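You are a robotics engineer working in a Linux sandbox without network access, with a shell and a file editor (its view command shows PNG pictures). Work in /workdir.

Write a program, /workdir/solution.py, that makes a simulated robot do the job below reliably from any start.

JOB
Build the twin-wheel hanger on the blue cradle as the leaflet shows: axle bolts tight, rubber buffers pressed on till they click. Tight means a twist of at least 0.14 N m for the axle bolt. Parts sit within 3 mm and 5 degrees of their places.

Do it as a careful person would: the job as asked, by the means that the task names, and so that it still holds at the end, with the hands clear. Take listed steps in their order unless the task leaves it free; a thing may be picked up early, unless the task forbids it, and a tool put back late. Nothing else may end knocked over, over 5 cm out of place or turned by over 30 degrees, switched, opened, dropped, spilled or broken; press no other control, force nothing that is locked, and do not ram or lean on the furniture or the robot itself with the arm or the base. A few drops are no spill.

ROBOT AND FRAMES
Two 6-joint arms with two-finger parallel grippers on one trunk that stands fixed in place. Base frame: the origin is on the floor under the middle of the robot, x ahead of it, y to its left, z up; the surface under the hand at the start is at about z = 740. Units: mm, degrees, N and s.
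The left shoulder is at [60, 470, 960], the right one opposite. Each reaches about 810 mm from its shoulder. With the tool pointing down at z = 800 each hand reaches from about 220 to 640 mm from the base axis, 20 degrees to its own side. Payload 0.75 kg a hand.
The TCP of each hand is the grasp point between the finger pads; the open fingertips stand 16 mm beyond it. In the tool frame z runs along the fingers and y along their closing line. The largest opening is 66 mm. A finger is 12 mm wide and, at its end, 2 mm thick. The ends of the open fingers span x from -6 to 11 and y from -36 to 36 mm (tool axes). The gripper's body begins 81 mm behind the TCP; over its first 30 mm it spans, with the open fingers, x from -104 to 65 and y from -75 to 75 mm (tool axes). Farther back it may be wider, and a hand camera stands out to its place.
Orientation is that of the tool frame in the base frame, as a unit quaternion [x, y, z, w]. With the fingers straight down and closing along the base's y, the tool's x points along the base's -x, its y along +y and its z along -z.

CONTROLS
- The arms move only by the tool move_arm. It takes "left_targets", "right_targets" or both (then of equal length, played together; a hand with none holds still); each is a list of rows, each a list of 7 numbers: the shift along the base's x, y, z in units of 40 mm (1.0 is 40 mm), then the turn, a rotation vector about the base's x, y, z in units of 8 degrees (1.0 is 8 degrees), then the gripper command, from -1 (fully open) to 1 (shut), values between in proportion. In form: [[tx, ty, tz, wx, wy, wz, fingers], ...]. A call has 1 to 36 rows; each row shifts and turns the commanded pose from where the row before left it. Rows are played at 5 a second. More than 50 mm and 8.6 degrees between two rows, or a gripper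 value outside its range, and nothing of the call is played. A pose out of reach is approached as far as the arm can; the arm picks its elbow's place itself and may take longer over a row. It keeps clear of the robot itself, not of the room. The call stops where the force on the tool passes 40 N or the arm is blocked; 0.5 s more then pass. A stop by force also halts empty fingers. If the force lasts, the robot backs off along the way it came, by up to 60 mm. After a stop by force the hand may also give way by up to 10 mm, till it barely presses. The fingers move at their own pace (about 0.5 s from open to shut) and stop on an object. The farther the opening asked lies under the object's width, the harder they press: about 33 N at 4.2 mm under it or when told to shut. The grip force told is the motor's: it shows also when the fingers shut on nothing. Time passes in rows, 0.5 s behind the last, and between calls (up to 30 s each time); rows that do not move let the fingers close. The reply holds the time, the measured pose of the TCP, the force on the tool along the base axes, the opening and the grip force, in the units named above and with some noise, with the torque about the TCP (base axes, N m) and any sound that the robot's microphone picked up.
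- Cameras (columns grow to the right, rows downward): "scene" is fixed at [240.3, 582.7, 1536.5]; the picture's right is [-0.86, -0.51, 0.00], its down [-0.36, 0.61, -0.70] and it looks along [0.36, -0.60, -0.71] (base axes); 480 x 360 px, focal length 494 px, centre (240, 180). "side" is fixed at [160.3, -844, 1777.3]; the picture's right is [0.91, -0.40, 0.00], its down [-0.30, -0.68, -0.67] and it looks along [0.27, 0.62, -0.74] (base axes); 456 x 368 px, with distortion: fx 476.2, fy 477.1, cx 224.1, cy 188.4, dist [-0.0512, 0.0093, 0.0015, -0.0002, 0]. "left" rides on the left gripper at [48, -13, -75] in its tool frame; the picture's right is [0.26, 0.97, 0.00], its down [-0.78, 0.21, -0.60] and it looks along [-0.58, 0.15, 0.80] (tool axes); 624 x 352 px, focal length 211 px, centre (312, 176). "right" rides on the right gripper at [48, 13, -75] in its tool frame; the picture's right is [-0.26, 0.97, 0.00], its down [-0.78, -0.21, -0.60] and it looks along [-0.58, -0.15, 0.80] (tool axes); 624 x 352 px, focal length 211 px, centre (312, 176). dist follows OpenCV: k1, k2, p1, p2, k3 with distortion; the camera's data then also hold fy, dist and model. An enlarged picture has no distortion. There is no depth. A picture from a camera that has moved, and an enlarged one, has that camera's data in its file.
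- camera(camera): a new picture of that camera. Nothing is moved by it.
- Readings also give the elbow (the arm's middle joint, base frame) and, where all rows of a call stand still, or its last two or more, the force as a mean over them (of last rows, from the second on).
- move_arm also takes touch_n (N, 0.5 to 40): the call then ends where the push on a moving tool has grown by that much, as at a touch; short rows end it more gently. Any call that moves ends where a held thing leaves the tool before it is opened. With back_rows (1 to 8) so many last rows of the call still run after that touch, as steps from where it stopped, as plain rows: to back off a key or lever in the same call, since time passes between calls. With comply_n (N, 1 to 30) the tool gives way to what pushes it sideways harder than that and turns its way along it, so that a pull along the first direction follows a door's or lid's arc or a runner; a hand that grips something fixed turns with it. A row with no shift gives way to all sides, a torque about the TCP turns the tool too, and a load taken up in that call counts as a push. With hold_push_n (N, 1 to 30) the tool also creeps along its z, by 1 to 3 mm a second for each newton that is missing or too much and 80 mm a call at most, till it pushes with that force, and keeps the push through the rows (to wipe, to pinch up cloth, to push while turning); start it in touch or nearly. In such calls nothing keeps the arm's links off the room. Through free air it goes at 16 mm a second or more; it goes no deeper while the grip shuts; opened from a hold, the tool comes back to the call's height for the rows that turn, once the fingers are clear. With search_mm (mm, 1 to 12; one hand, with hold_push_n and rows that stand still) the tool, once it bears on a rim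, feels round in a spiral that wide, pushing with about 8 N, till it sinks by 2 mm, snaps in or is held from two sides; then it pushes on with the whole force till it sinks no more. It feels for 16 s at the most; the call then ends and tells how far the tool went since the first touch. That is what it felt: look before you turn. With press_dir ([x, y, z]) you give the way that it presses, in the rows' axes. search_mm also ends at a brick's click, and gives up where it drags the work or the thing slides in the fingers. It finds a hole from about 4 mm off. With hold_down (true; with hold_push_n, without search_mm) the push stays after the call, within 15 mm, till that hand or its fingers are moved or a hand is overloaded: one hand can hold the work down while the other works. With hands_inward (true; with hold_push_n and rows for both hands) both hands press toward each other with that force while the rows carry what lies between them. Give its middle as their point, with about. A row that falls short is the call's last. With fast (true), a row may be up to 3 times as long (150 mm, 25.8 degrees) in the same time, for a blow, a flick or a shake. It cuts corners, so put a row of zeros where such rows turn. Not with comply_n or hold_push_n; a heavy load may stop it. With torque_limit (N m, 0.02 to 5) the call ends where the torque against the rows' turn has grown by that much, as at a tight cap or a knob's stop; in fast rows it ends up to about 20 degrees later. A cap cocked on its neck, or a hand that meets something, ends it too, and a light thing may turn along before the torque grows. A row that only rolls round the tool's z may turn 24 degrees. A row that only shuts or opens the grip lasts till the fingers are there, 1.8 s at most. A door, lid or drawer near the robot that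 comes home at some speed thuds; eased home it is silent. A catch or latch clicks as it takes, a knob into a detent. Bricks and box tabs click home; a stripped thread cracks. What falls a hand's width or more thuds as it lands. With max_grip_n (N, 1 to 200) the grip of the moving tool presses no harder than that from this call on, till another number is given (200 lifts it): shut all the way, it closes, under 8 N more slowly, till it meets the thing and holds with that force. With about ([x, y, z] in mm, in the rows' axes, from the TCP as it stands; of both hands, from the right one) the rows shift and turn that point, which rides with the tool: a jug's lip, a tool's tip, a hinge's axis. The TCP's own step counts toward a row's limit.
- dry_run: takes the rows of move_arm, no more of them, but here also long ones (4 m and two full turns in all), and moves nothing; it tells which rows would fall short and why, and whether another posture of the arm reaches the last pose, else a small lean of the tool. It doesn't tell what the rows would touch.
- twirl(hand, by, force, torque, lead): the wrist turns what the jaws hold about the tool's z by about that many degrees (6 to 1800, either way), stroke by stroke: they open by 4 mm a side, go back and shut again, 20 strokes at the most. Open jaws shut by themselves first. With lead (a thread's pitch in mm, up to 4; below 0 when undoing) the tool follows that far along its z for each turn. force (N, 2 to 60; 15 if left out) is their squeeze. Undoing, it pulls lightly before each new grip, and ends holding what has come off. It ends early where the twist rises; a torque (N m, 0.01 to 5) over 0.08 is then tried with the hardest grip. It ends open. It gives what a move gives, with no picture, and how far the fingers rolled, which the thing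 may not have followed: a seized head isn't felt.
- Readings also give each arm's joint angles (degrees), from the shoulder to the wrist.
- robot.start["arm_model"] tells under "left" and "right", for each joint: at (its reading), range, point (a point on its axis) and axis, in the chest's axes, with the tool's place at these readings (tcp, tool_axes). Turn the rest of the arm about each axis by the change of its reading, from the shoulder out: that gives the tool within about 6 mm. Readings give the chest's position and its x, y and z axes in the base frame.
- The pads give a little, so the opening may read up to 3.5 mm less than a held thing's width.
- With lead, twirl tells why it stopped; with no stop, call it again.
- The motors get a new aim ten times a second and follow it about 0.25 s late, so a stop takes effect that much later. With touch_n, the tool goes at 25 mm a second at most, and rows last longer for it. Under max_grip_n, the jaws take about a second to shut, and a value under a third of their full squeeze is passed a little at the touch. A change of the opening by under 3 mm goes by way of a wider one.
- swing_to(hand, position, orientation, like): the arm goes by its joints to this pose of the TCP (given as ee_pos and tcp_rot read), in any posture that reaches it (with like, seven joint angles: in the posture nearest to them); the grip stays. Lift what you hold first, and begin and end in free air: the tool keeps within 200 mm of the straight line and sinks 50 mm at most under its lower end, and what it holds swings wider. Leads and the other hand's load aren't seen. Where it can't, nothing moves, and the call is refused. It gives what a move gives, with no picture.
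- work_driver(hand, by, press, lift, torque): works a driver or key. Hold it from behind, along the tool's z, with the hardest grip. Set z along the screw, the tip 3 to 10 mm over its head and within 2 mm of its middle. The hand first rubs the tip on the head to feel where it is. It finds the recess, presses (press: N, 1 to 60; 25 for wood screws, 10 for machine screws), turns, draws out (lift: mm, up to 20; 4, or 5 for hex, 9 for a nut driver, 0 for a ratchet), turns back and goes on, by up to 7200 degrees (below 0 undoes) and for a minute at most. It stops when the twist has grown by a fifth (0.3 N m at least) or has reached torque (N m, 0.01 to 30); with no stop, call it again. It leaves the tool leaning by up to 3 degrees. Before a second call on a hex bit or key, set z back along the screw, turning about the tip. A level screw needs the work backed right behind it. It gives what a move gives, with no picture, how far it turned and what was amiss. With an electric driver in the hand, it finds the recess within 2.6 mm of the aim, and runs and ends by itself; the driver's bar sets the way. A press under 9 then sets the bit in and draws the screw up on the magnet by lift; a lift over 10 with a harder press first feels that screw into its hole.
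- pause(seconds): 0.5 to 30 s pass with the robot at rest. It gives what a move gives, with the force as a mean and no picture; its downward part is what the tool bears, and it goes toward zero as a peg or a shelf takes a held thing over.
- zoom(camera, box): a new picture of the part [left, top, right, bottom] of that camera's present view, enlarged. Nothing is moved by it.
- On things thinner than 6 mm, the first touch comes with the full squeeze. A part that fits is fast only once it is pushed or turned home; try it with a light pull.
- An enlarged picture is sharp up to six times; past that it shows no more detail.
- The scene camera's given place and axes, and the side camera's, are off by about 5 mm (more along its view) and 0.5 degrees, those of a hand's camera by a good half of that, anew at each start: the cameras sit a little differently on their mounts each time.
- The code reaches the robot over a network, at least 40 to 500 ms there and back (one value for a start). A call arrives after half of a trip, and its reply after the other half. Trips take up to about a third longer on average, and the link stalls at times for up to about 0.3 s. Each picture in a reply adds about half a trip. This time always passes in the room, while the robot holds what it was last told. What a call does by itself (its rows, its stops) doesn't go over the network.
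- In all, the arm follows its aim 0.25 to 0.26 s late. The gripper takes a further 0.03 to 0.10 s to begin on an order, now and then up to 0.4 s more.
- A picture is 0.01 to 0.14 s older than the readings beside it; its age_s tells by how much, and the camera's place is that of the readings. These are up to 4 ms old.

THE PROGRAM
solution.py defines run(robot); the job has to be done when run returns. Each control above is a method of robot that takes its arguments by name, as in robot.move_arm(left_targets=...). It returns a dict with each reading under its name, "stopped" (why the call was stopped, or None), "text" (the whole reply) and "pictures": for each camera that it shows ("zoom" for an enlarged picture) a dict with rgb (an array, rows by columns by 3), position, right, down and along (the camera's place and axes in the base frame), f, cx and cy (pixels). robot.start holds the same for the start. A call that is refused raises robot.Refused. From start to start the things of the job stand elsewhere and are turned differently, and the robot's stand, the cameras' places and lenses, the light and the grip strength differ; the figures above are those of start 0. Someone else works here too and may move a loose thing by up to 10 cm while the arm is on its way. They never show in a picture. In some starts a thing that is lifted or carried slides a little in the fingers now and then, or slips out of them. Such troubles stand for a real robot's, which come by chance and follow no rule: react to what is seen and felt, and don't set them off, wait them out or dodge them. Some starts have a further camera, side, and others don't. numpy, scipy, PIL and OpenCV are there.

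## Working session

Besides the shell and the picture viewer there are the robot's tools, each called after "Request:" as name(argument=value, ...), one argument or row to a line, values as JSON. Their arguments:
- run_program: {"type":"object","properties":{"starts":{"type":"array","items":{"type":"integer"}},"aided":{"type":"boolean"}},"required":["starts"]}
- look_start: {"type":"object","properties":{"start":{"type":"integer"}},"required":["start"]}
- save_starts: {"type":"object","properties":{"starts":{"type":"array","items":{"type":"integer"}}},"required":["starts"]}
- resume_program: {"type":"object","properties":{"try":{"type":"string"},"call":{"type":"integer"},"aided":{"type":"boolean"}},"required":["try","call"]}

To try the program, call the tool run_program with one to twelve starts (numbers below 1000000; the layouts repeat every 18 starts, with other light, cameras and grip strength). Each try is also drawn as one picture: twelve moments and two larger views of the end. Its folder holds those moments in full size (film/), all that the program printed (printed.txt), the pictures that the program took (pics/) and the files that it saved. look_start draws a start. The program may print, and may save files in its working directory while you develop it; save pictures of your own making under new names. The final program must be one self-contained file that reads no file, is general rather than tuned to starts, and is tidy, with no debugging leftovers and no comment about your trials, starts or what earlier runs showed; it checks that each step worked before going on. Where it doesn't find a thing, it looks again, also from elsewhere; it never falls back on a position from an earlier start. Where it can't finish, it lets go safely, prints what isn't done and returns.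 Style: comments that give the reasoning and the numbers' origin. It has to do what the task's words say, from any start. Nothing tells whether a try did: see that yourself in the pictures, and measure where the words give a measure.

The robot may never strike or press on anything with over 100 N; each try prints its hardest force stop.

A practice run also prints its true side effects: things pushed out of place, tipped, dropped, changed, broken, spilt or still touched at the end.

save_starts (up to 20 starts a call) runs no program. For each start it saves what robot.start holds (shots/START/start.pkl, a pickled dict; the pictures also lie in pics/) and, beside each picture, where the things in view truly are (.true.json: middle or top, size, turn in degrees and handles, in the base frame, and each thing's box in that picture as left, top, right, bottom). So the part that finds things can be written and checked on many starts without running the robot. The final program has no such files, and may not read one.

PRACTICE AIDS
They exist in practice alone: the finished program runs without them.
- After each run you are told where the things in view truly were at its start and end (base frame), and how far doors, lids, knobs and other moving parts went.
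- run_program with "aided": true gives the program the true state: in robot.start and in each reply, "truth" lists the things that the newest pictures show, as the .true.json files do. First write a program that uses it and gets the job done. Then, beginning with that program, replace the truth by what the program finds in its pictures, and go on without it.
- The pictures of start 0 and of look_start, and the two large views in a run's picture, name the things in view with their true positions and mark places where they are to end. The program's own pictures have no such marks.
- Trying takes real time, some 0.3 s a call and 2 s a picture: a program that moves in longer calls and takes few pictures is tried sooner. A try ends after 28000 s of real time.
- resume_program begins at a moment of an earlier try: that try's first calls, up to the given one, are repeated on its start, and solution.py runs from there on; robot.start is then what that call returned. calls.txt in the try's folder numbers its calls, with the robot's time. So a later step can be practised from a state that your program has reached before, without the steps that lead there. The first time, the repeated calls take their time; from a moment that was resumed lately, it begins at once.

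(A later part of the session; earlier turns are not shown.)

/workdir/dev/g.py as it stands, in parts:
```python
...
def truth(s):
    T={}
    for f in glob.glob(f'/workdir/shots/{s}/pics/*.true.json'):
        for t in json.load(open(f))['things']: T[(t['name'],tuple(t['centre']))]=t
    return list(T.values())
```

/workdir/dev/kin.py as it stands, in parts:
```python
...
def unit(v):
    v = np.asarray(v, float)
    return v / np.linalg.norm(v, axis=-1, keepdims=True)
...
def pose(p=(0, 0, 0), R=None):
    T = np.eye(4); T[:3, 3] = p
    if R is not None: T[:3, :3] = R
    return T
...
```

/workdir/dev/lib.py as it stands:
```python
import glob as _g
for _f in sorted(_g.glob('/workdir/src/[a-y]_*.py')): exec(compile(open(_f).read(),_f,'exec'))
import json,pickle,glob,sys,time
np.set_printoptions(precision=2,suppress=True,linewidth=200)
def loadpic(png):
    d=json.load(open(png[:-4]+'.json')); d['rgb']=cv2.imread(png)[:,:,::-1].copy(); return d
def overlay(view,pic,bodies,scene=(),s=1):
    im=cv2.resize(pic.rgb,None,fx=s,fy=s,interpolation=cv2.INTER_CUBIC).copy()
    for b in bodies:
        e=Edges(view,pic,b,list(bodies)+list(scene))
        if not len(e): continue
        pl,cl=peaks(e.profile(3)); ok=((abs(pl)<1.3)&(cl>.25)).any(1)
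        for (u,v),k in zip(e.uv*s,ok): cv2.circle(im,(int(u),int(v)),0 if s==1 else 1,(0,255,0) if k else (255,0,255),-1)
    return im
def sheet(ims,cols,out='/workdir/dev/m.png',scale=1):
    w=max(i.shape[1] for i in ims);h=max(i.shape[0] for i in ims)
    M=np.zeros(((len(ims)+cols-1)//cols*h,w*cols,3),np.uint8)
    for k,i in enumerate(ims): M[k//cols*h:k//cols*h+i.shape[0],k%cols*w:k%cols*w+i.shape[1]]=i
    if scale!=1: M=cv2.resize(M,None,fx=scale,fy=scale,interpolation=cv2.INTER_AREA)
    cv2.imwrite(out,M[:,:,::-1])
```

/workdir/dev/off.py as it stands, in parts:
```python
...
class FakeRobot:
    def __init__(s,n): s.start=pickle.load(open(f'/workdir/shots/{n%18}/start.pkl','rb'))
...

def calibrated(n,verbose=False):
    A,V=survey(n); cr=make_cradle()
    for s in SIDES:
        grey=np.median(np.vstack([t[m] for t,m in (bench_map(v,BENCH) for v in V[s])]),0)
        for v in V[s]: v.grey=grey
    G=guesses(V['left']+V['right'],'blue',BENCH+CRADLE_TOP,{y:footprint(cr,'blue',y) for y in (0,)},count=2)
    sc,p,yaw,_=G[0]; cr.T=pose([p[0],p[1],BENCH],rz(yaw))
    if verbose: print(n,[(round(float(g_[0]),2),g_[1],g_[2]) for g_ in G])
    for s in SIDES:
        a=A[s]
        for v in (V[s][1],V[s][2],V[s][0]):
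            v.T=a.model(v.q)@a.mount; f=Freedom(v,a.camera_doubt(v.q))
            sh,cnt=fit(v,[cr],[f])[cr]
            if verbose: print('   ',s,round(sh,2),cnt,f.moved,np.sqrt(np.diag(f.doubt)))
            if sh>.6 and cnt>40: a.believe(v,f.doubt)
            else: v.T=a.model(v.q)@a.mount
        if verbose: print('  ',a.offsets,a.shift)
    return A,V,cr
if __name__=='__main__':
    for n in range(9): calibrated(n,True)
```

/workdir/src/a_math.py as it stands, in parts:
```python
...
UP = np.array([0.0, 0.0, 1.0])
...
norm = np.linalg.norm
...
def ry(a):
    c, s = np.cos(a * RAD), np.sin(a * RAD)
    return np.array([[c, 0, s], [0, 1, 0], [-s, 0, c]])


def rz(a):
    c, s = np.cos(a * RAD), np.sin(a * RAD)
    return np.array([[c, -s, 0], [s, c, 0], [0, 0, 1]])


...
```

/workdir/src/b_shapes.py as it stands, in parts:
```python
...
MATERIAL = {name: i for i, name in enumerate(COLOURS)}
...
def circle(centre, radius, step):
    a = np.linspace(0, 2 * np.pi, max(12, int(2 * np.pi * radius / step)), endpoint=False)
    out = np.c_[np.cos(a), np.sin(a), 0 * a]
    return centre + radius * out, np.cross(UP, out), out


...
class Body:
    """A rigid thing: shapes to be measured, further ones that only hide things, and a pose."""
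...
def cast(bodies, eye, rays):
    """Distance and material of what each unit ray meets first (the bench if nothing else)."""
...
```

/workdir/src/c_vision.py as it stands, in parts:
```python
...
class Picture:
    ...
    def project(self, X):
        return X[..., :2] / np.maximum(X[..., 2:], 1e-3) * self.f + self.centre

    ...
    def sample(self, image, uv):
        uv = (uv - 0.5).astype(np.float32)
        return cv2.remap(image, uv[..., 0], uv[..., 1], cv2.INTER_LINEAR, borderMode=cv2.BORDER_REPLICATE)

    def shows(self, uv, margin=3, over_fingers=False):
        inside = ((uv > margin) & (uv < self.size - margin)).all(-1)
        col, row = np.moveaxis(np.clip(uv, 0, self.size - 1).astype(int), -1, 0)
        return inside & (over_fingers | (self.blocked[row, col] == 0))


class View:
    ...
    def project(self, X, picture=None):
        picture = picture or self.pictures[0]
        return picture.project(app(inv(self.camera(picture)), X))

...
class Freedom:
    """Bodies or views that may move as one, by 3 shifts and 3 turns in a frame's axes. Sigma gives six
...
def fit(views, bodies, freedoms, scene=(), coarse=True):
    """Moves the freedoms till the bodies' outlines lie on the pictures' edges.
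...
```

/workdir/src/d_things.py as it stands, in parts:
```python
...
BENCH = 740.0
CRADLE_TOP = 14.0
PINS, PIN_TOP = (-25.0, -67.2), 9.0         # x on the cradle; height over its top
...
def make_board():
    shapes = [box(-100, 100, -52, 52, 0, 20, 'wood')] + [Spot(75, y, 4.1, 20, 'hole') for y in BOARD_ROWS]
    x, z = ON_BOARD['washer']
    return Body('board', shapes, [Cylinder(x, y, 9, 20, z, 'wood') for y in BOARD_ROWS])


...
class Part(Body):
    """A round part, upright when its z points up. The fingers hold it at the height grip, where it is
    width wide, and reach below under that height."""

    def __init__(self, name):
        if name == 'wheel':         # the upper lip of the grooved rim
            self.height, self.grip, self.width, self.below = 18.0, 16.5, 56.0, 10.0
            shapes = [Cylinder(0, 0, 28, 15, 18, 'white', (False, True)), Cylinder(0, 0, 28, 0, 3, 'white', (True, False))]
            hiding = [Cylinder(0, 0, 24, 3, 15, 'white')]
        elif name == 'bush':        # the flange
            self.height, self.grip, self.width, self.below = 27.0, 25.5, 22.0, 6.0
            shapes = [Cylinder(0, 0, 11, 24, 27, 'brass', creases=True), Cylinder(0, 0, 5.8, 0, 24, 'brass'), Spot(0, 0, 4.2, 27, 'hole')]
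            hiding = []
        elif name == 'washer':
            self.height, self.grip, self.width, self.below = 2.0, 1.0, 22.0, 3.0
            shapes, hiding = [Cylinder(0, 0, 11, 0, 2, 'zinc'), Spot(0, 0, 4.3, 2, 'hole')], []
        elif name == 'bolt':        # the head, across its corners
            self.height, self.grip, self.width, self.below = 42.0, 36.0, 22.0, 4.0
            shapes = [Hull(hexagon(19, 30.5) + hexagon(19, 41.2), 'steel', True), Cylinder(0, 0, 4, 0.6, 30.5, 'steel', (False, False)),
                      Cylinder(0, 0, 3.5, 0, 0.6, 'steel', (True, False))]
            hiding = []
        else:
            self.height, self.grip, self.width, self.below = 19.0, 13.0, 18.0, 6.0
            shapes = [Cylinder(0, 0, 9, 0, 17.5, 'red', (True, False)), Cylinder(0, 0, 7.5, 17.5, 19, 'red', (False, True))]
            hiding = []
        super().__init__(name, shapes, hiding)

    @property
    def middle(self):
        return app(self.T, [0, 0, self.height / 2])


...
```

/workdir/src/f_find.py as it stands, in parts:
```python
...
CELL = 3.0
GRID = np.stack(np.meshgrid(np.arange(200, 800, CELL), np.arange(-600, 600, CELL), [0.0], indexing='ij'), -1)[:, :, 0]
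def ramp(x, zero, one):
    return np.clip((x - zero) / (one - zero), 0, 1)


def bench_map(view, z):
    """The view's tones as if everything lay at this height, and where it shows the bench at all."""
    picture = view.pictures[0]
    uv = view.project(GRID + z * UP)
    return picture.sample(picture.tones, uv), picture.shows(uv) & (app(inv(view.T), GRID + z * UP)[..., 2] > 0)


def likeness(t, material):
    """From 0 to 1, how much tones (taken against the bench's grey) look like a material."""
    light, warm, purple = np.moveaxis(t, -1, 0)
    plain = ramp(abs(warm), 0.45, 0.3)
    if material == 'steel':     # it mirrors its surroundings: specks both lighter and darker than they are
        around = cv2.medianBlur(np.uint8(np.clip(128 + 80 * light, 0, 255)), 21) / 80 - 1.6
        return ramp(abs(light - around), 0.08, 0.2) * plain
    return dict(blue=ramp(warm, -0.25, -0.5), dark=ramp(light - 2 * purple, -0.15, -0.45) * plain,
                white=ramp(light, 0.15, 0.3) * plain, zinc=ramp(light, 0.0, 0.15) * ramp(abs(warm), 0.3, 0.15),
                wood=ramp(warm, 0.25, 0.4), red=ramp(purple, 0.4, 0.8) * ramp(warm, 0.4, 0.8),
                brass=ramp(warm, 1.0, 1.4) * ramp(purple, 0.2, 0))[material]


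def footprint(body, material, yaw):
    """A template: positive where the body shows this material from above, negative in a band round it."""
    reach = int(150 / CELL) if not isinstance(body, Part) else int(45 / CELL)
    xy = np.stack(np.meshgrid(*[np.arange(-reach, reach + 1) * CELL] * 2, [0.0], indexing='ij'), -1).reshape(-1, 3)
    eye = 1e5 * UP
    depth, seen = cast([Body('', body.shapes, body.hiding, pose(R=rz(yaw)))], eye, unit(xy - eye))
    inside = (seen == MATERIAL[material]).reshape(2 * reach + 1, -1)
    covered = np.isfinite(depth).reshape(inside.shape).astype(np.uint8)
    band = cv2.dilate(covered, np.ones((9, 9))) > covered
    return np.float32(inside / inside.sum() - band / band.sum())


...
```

```bash
cd /workdir/dev; sed -i 's/^CRADLE_TOP = 14.0/CRADLE_TOP = 16.0/' ../src/d_things.py
cat > t4.py <<'E'
from off import *
ims=[]
for n in (1,4,6):
    A,V,cr=calibrated(n)
    T=g.truth(n); d=A['right'].shift
    for v in V['right']:
        t,seen=bench_map(v,BENCH+8); m=likeness(t-v.grey,'steel')*seen
        im=np.uint8(np.clip(np.stack([m*255,m*255,m*200+55*seen],-1),0,255))
        for b in T:
            if b['name']=='axle bolt':
                c=np.array(b['centre'])+d; cv2.circle(im,(int((c[1]+600)/CELL),int((c[0]-200)/CELL)),13,(255,0,0),1)
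        ims.append(np.ascontiguousarray(im[::-1,::-1][:,130:]))
sheet([cv2.resize(i,None,fx=1.5,fy=1.5,interpolation=cv2.INTER_NEAREST) for i in ims],3)
E
python3 t4.py
```

```text
(no output)
```

View /workdir/dev/m.png

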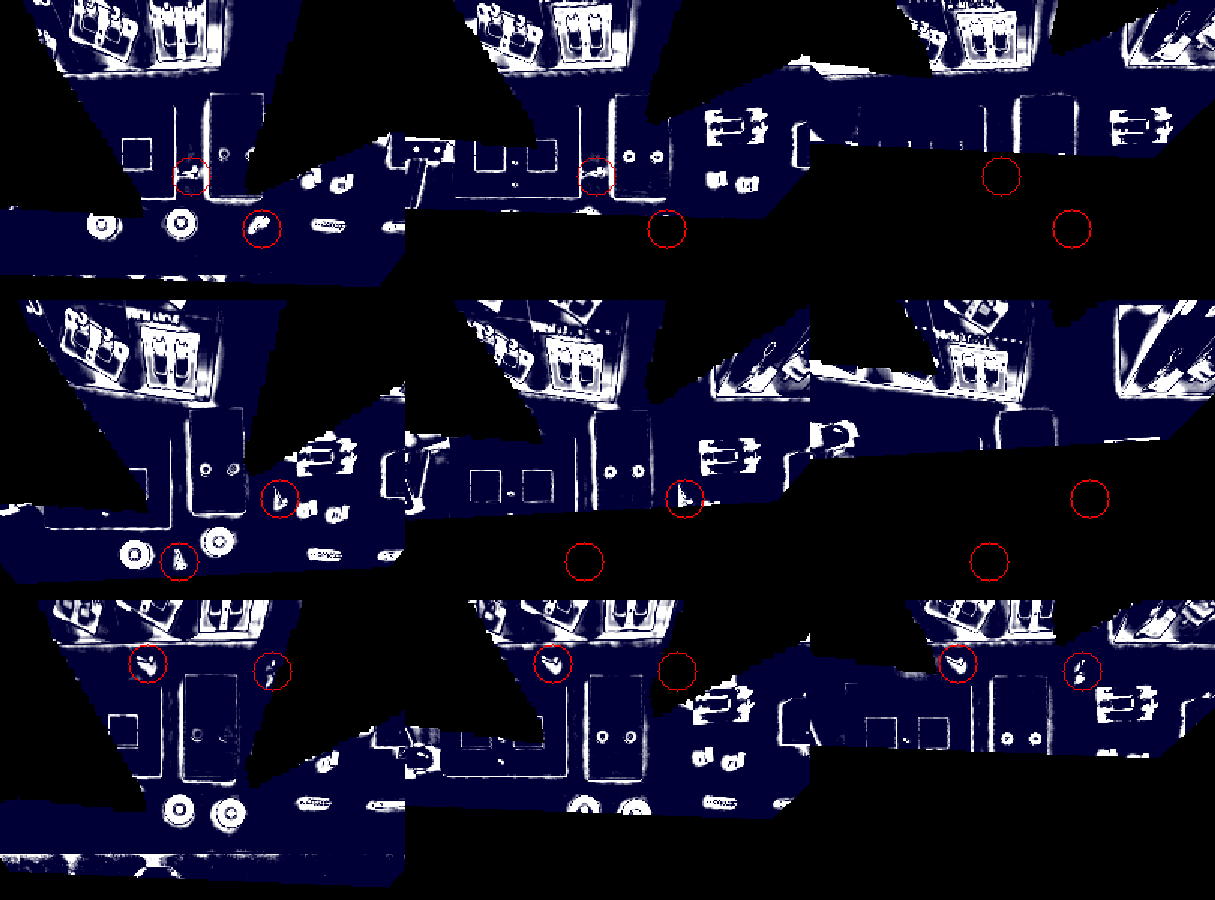

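```bash
cd /workdir/dev; python3 - <<'E'
p='/workdir/src/f_find.py'; s=open(p).read()
def rep(a,b):
    global s
    assert s.count(a)>=1,a
    s=s.replace(a,b)
rep("ramp(abs(light - around), 0.08, 0.2) * plain","ramp(abs(light - around), 0.04, 0.14) * plain")
i=s.index("def footprint")
s=s[:i]+'''def sheets(view):
    """Where the map shows leaflets: white runs along the bench that are longer than a wheel is wide."""
    t, seen = bench_map(view, BENCH)
    white = np.uint8((likeness(t - view.grey, 'white') > 0.3) & seen)
    runs = cv2.morphologyEx(cv2.dilate(white, np.ones((2, 2))), cv2.MORPH_OPEN, np.ones((1, int(81 / CELL))))
    return np.maximum.accumulate(runs, axis=0) > 0


def footprint(body, material, T):
    """A template: positive where the body in this pose shows the material from above, negative in a band round it."""
    reach, band = (15, 7) if isinstance(body, Part) else (50, 9)
    xy = np.stack(np.meshgrid(*[np.arange(-reach, reach + 1) * CELL] * 2, [0.0], indexing='ij'), -1).reshape(-1, 3)
    eye = 1e5 * UP
    depth, seen = cast([Body('', body.shapes, body.hiding, T)], eye, unit(xy - eye))
    inside = (seen == MATERIAL[material]).reshape(2 * reach + 1, -1)
    covered = np.isfinite(depth).reshape(inside.shape).astype(np.uint8)
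    covered = cv2.dilate(covered, np.ones((3, 3))) if material == 'steel' else covered      # its shadow
    around = cv2.dilate(covered, np.ones((band, band))) > covered
    return np.float32(inside / inside.sum() - around / around.sum())


def guesses(view, material, z, templates, known, count):
    """The best matches of the templates outside what is known, best first: score, place and the template's index."""
    t, seen = bench_map(view, z)
    taken = sheets(view)
    taken[seen] |= cast(known, view.p, unit(GRID[seen] + z * UP - view.p))[0] < np.inf
    free = seen & (cv2.dilate(np.uint8(taken), np.ones((3, 3))) == 0)
    vote = np.float32((likeness(t - view.grey, material) - 0.5) * free)
    scores = np.array([cv2.filter2D(vote, -1, template, borderType=cv2.BORDER_CONSTANT) for template in templates])
    score = scores.max(0)
    tops = np.argwhere((score == cv2.dilate(score, np.ones((15, 15)))) & (score > 0.3))
    return sorted([(score[i, j], GRID[i, j] + z * UP, scores[:, i, j].argmax()) for i, j in tops], key=lambda g: -g[0])[:count]
'''
open(p,'w').write(s)
p='/workdir/src/d_things.py'; s=open(p).read()
rep('''    @property
    def middle(self):''','''    def resting(self, tilt, yaw):
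        """Its pose at rest on a floor at z = 0, its middle over the origin and its top tilted toward the yaw."""
        R = rz(yaw) @ ry(tilt)
        return pose([*(-R[:2, 2] * self.height / 2), self.rests[tilt]], R)

    @property
    def middle(self):''')
rep('''    width wide, and reach below under that height."""''','''    width wide, and reach below under that height. Rests gives each tilt at which it can lie on a floor,
    with the height of its origin then."""''')
rep('''    def __init__(self, name):
        if name == 'wheel': ''','''    def __init__(self, name):
        self.rests = dict(bush={0: 0, 78: 5.7, 180: 27}, bolt={80: 3.8}, buffer={0: 0, 90: 9, 180: 19}).get(name, {0: 0})
        if name == 'wheel': ''')
open(p,'w').write(s)
s=open('off.py').read()
rep("""G=guesses(V['left']+V['right'],'blue',BENCH+CRADLE_TOP,{y:footprint(cr,'blue',y) for y in (0,)},count=2)
    sc,p,yaw,_=G[0]; cr.T=pose([p[0],p[1],BENCH],rz(yaw))""","""G=allg(V['left']+V['right'],'blue',BENCH+CRADLE_TOP,[footprint(cr,'blue',np.eye(4))],[],1)
    sc,p,yaw,_=G[0]; cr.T=pose([p[0],p[1],BENCH])""")
rep("def calibrated","""def allg(views,*a): return sorted([(*g_,v) for v in views for g_ in guesses(v,*a)],key=lambda g_:-g_[0])
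def calibrated""")
open('off.py','w').write(s)
E
cat > t2.py <<'E'
from off import *
ims=[]
for n in range(9):
    A,V,cr=calibrated(n)
    T=g.truth(n); d=A['right'].shift
    tr=lambda name:[np.array(t['centre'])+d for t in T if t['name']==name]
    views=V['left']+V['right']; out=[]
    def rep(G,tn):
        return ' '.join(f"{g_[0]:.2f}"+('*' if min([norm((g_[1]-c)[:2]) for c in tr(tn)]+[999])<20 else '') for g_ in G)
    bo=make_board(); Y=range(-90,90,10); G=allg(views,'wood',BENCH+20,[footprint(bo,'wood',pose(R=rz(y))) for y in Y],[cr],1)
    bo.T=pose([*G[0][1][:2],BENCH],rz(Y[G[0][2]])); fit(V['right'],[bo],[Freedom(bo,[5,5,0,0,0,4])],[cr])
    W=[]
    for _,p,_,v in allg(views,'white',BENCH+14,[footprint(Part('wheel'),'white',np.eye(4))],[cr],2):
        if len(W)<2 and all(norm(w.p-p)>30 for w in W):
            w=Part('wheel'); w.T=pose([*p[:2],BENCH]); s=fit(v,[w],[Freedom(w,[4,4,0,0,0,0])]); W.append(w)
    b=Part('bolt'); tp=[footprint(b,'steel',b.resting(80,y)) for y in range(0,360,20)]
    print(n,' | '.join(rep(guesses(v,'steel',BENCH+8,tp,[cr,bo,*W],9),'axle bolt') for v in V['right']))
    S=np.any([sheets(v) for v in views],0); o=np.zeros(S.shape+(3,),np.uint8)
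    for v in views[::-1]:
        p=v.pictures[0]; uv=v.project(GRID+BENCH*UP); m=p.shows(uv); o[m]=p.sample(p.rgb,uv)[m]
    o[S]=o[S]//2+[120,0,0]; ims.append(o[::-1,::-1])
sheet(ims,3)
E
python3 t2.py
```

```text
0 0.79* 0.72 0.71 0.71 0.70 0.70 0.68 0.67 0.67 | 0.84* 0.74 0.73 0.69 0.69 0.66 0.65 0.64 0.63 | 0.80 0.80* 0.74 0.73 0.73 0.72 0.70 0.68 0.61
1 0.80* 0.73 0.70 0.69 0.69 0.65 0.64 0.59 0.57 | 0.77 0.73 0.73 0.70 0.70 0.69 0.68 0.67 0.66 | 0.82 0.76 0.69 0.66 0.65 0.63 0.62 0.60 0.58
2 0.76* 0.76 0.74* 0.72 0.69 0.68 0.67 0.63 0.63 | 0.76* 0.74 0.74 0.74* 0.71 0.70 0.70 0.70 0.69 | 0.77* 0.75 0.66 0.66 0.61 0.60 0.60 0.58 0.55
3 0.75 0.71 0.70 0.69 0.63 0.63 0.61 0.57 0.56 | 0.75 0.72 0.72 0.72 0.70 0.69 0.69* 0.69 0.68 | 0.78 0.76 0.75 0.71 0.68 0.68* 0.63 0.58 0.51
4 0.78* 0.75 0.75* 0.74 0.71 0.70 0.69 0.67 0.67 | 0.76 0.75 0.72 0.71 0.69 0.68 0.67 0.64* 0.57 | 0.73 0.70 0.61 0.59 0.55 0.51 0.50 0.48 0.47
5 0.76 0.73* 0.73 0.73 0.68 0.63 0.61 0.61 0.60 | 0.75 0.72 0.71 0.70 0.69 0.68 0.68 0.66 0.64 | 0.73 0.69 0.66 0.65 0.63* 0.62 0.56 0.56 0.47
6 0.78 0.75* 0.69 0.69 0.68 0.67 0.65 0.63 0.62 | 0.78* 0.74 0.73 0.71 0.71 0.69 0.67 0.65 0.64 | 0.78 0.75 0.74* 0.73 0.73 0.71 0.70 0.68 0.67*
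7 0.84* 0.75 0.74 0.71 0.70 0.69 0.69* 0.68 0.67 | 0.75 0.74 0.71 0.71 0.70 0.70* 0.69 0.68 0.67 | 0.74* 0.70 0.69 0.59 0.55 0.55 0.54 0.54 0.51
8 0.71 0.70 0.70 0.68 0.66 0.62 0.55 0.54 0.54* | 0.77 0.76 0.75 0.74 0.73 0.72 0.71 0.69 0.66 | 0.79 0.74 0.74* 0.72* 0.71 0.67 0.66 0.65 0.58
```

View /workdir/dev/m.png

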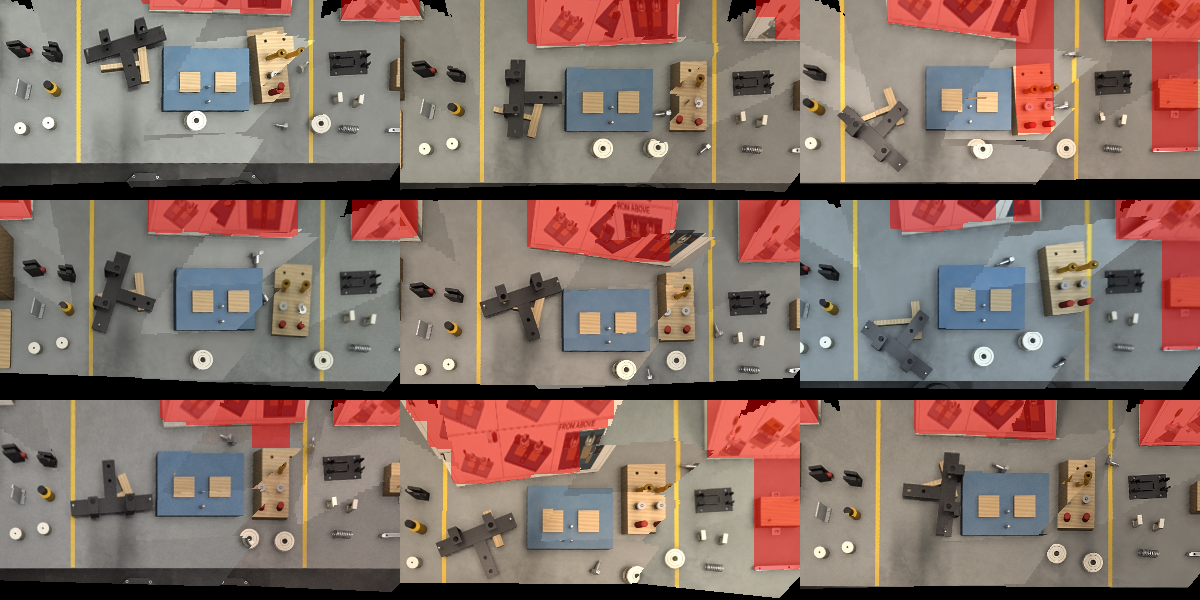

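```bash
cd /workdir/dev; cat > t2.py <<'E'
from off import *
def sheets2(views):
    white=np.zeros(GRID.shape[:2],bool)
    for v in views:
        t,seen=bench_map(v,BENCH); t=t-v.grey
        white|=(t[...,0]>.15)&(abs(t[...,1])<.25)&seen
    m=cv2.morphologyEx(np.uint8(white),cv2.MORPH_CLOSE,np.ones((5,5)))
    m=cv2.morphologyEx(m,cv2.MORPH_OPEN,np.ones((2,25)))
    n,lab,st,_=cv2.connectedComponentsWithStats(m)
    big=(st[:,4]*CELL**2>9000); big[0]=False
    return np.maximum.accumulate(big[lab],axis=0)
def specks(v,known,S):
    z=BENCH+8; t,seen=bench_map(v,z); t=t-v.grey
    taken=S.copy(); taken[seen]|=cast(known,v.p,unit(GRID[seen]+z*UP-v.p))[0]<np.inf
    free=seen&(cv2.dilate(np.uint8(taken),np.ones((3,3)))==0)&(abs(t[...,1])<.4)
    L=t[...,0]
    disc=cv2.getStructuringElement(cv2.MORPH_ELLIPSE,(11,11))
    around=cv2.medianBlur(np.uint8(np.clip(128+80*L,0,255)),15)/80-1.6
    c=abs(L-around)*free; out=[]
    for th in (.07,.11,.17,.25):
        m=cv2.morphologyEx(np.uint8(c>th),cv2.MORPH_CLOSE,np.ones((3,3)))
        m=cv2.morphologyEx(m,cv2.MORPH_OPEN,np.ones((2,2)))
        m2=cv2.dilate(m,np.ones((3,3)))
        for ct in cv2.findContours(m2,cv2.RETR_EXTERNAL,cv2.CHAIN_APPROX_NONE)[0]:
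            (j,i),wh,_=cv2.minAreaRect(ct); a,b=sorted(wh); a=(a-1)*CELL; b=(b-1)*CELL
            if 28<b<62 and 9<a<38:
                mm=np.zeros(m.shape,np.uint8); cv2.drawContours(mm,[ct],0,1,-1)
                ring=(cv2.dilate(mm,np.ones((7,7)))>mm)&free
                inn=(mm>0)&(m>0)
                sc=np.exp(-((b-44)/14)**2-((a-22)/12)**2)*(1-np.sqrt((c[ring]**2).mean()+1e-4)/np.sqrt((c[inn]**2).mean())) if ring.any() else 0
                out.append((sc,GRID[int(round(i)),int(round(j))]+z*UP,a,b,(L[inn]>.3).mean()))
    best=[]
    for o in sorted(out,key=lambda o:-o[0]):
        if all(norm(o[1]-q[1])>25 for q in best): best.append(o)
    return best
if __name__=='__main__':
  ims=[]
  for n in range(9):
    A,V,cr=calibrated(n)
    T=g.truth(n); d=A['right'].shift
    tr=lambda name:[np.array(t['centre'])+d for t in T if t['name']==name]
    views=V['left']+V['right']; out=[]
    def rep(G,tn):
        return ' '.join(f"{g_[0]:.2f}"+''.join('AB'[i] for i,c in enumerate(tr(tn)[:2]) if norm((g_[1]-c)[:2])<20) for g_ in G)
    import builtins
    S=sheets2(views); globals()['sheets']=lambda v:S; guesses.__globals__['sheets']=lambda v:S
    bo=make_board(); Y=range(-90,90,10); G=allg(views,'wood',BENCH+20,[footprint(bo,'wood',pose(R=rz(y))) for y in Y],[cr],1)
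    bo.T=pose([*G[0][1][:2],BENCH],rz(Y[G[0][2]])); fit(V['right'],[bo],[Freedom(bo,[5,5,0,0,0,4])],[cr])
    W=[]
    for _,p,_,v in allg(views,'white',BENCH+14,[footprint(Part('wheel'),'white',np.eye(4))],[cr],2):
        if len(W)<2 and all(norm(w.p-p)>30 for w in W):
            w=Part('wheel'); w.T=pose([*p[:2],BENCH]); s=fit(v,[w],[Freedom(w,[4,4,0,0,0,0])]); W.append(w)
    print(n,' | '.join(rep(specks(v,[cr,bo,*W],S),'axle bolt') for v in V['right']))
    o=np.zeros(S.shape+(3,),np.uint8)
    for v in views[::-1]:
        p=v.pictures[0]; uv=v.project(GRID+BENCH*UP); m=p.shows(uv); o[m]=p.sample(p.rgb,uv)[m]
    o[S]=o[S]//2+[120,0,0]; ims.append(o[::-1,::-1][:120])
  sheet(ims,3)
E
python3 t2.py
```

```text
0 0.74B 0.48 0.40 0.39 0.37 0.35 0.32 0.19A 0.06 | 0.85B 0.45 0.31 0.23 0.19 0.13 | 0.73 0.66 0.66 0.61A 0.50 0.34 0.27 0.27 0.27 0.22
1 0.77A 0.52B 0.43 0.42 0.27 | 0.82A 0.38 0.35 0.26 0.19 0.10 | 0.65 0.44 0.32 0.28 0.12
2 0.61B 0.43 0.41A 0.30 0.26 0.22 0.21 0.09 | 0.72A 0.71B 0.51 0.42 0.42 0.40 0.30 0.30 0.29 0.19 0.12 | 0.80A 0.72 0.35 0.32 0.27 0.23 0.20 0.18 0.15
3 0.78B 0.56A 0.52 0.42 0.38 0.32 0.27 0.20 | 0.67 0.66B 0.65 0.55A 0.53 0.52 0.37 0.36 0.32 0.28 0.28 0.28 0.16 0.09 | 0.84B 0.75 0.59 0.48 0.23 0.21 0.21 0.16
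4 0.85A 0.76 0.58B 0.40 0.37 0.37 0.32 0.32 0.31 0.22 0.20 0.15 | 0.75 0.67 0.65B 0.64 0.56 0.51 0.37 0.36 0.30 0.28 0.28 0.27 0.25 0.22 0.09 | 0.67 0.27 0.26
5 0.75 0.66 0.62B 0.62 0.53 0.52 0.50 0.48 0.33A 0.32 0.21 0.19 0.16 0.14 | 0.72 0.61 0.41 0.40 0.38 0.36 0.29 0.28 0.24 0.24 0.16 | 0.66B 0.54 0.36 0.30 0.14 0.11
6 0.81 0.49 0.45 0.42A 0.30B 0.29 0.25 0.25 0.19 0.14 0.13 0.10 | 0.80 0.72 0.54 0.53 0.49 0.42 0.27 0.25 0.16 0.09 | 0.82 0.81 0.52 0.45 0.37 0.29 0.24
7 0.59 0.57B 0.50 0.47 0.44 0.42 0.41 0.32 0.28A 0.28 0.20 0.18 0.13 | 0.69B 0.67 0.57 0.52 0.52 0.47 0.42 0.41 0.38 0.36 0.35 | 0.64 0.61B 0.36 0.27 0.27 0.24 0.23 0.17
8 0.84B 0.58 0.47 0.46 0.31 0.26 0.24 0.21 0.18 0.13 | 0.62 0.50 0.39 0.34 0.31 0.28 0.24 0.23 0.18 | 0.71B 0.67 0.64A 0.35 0.13
```

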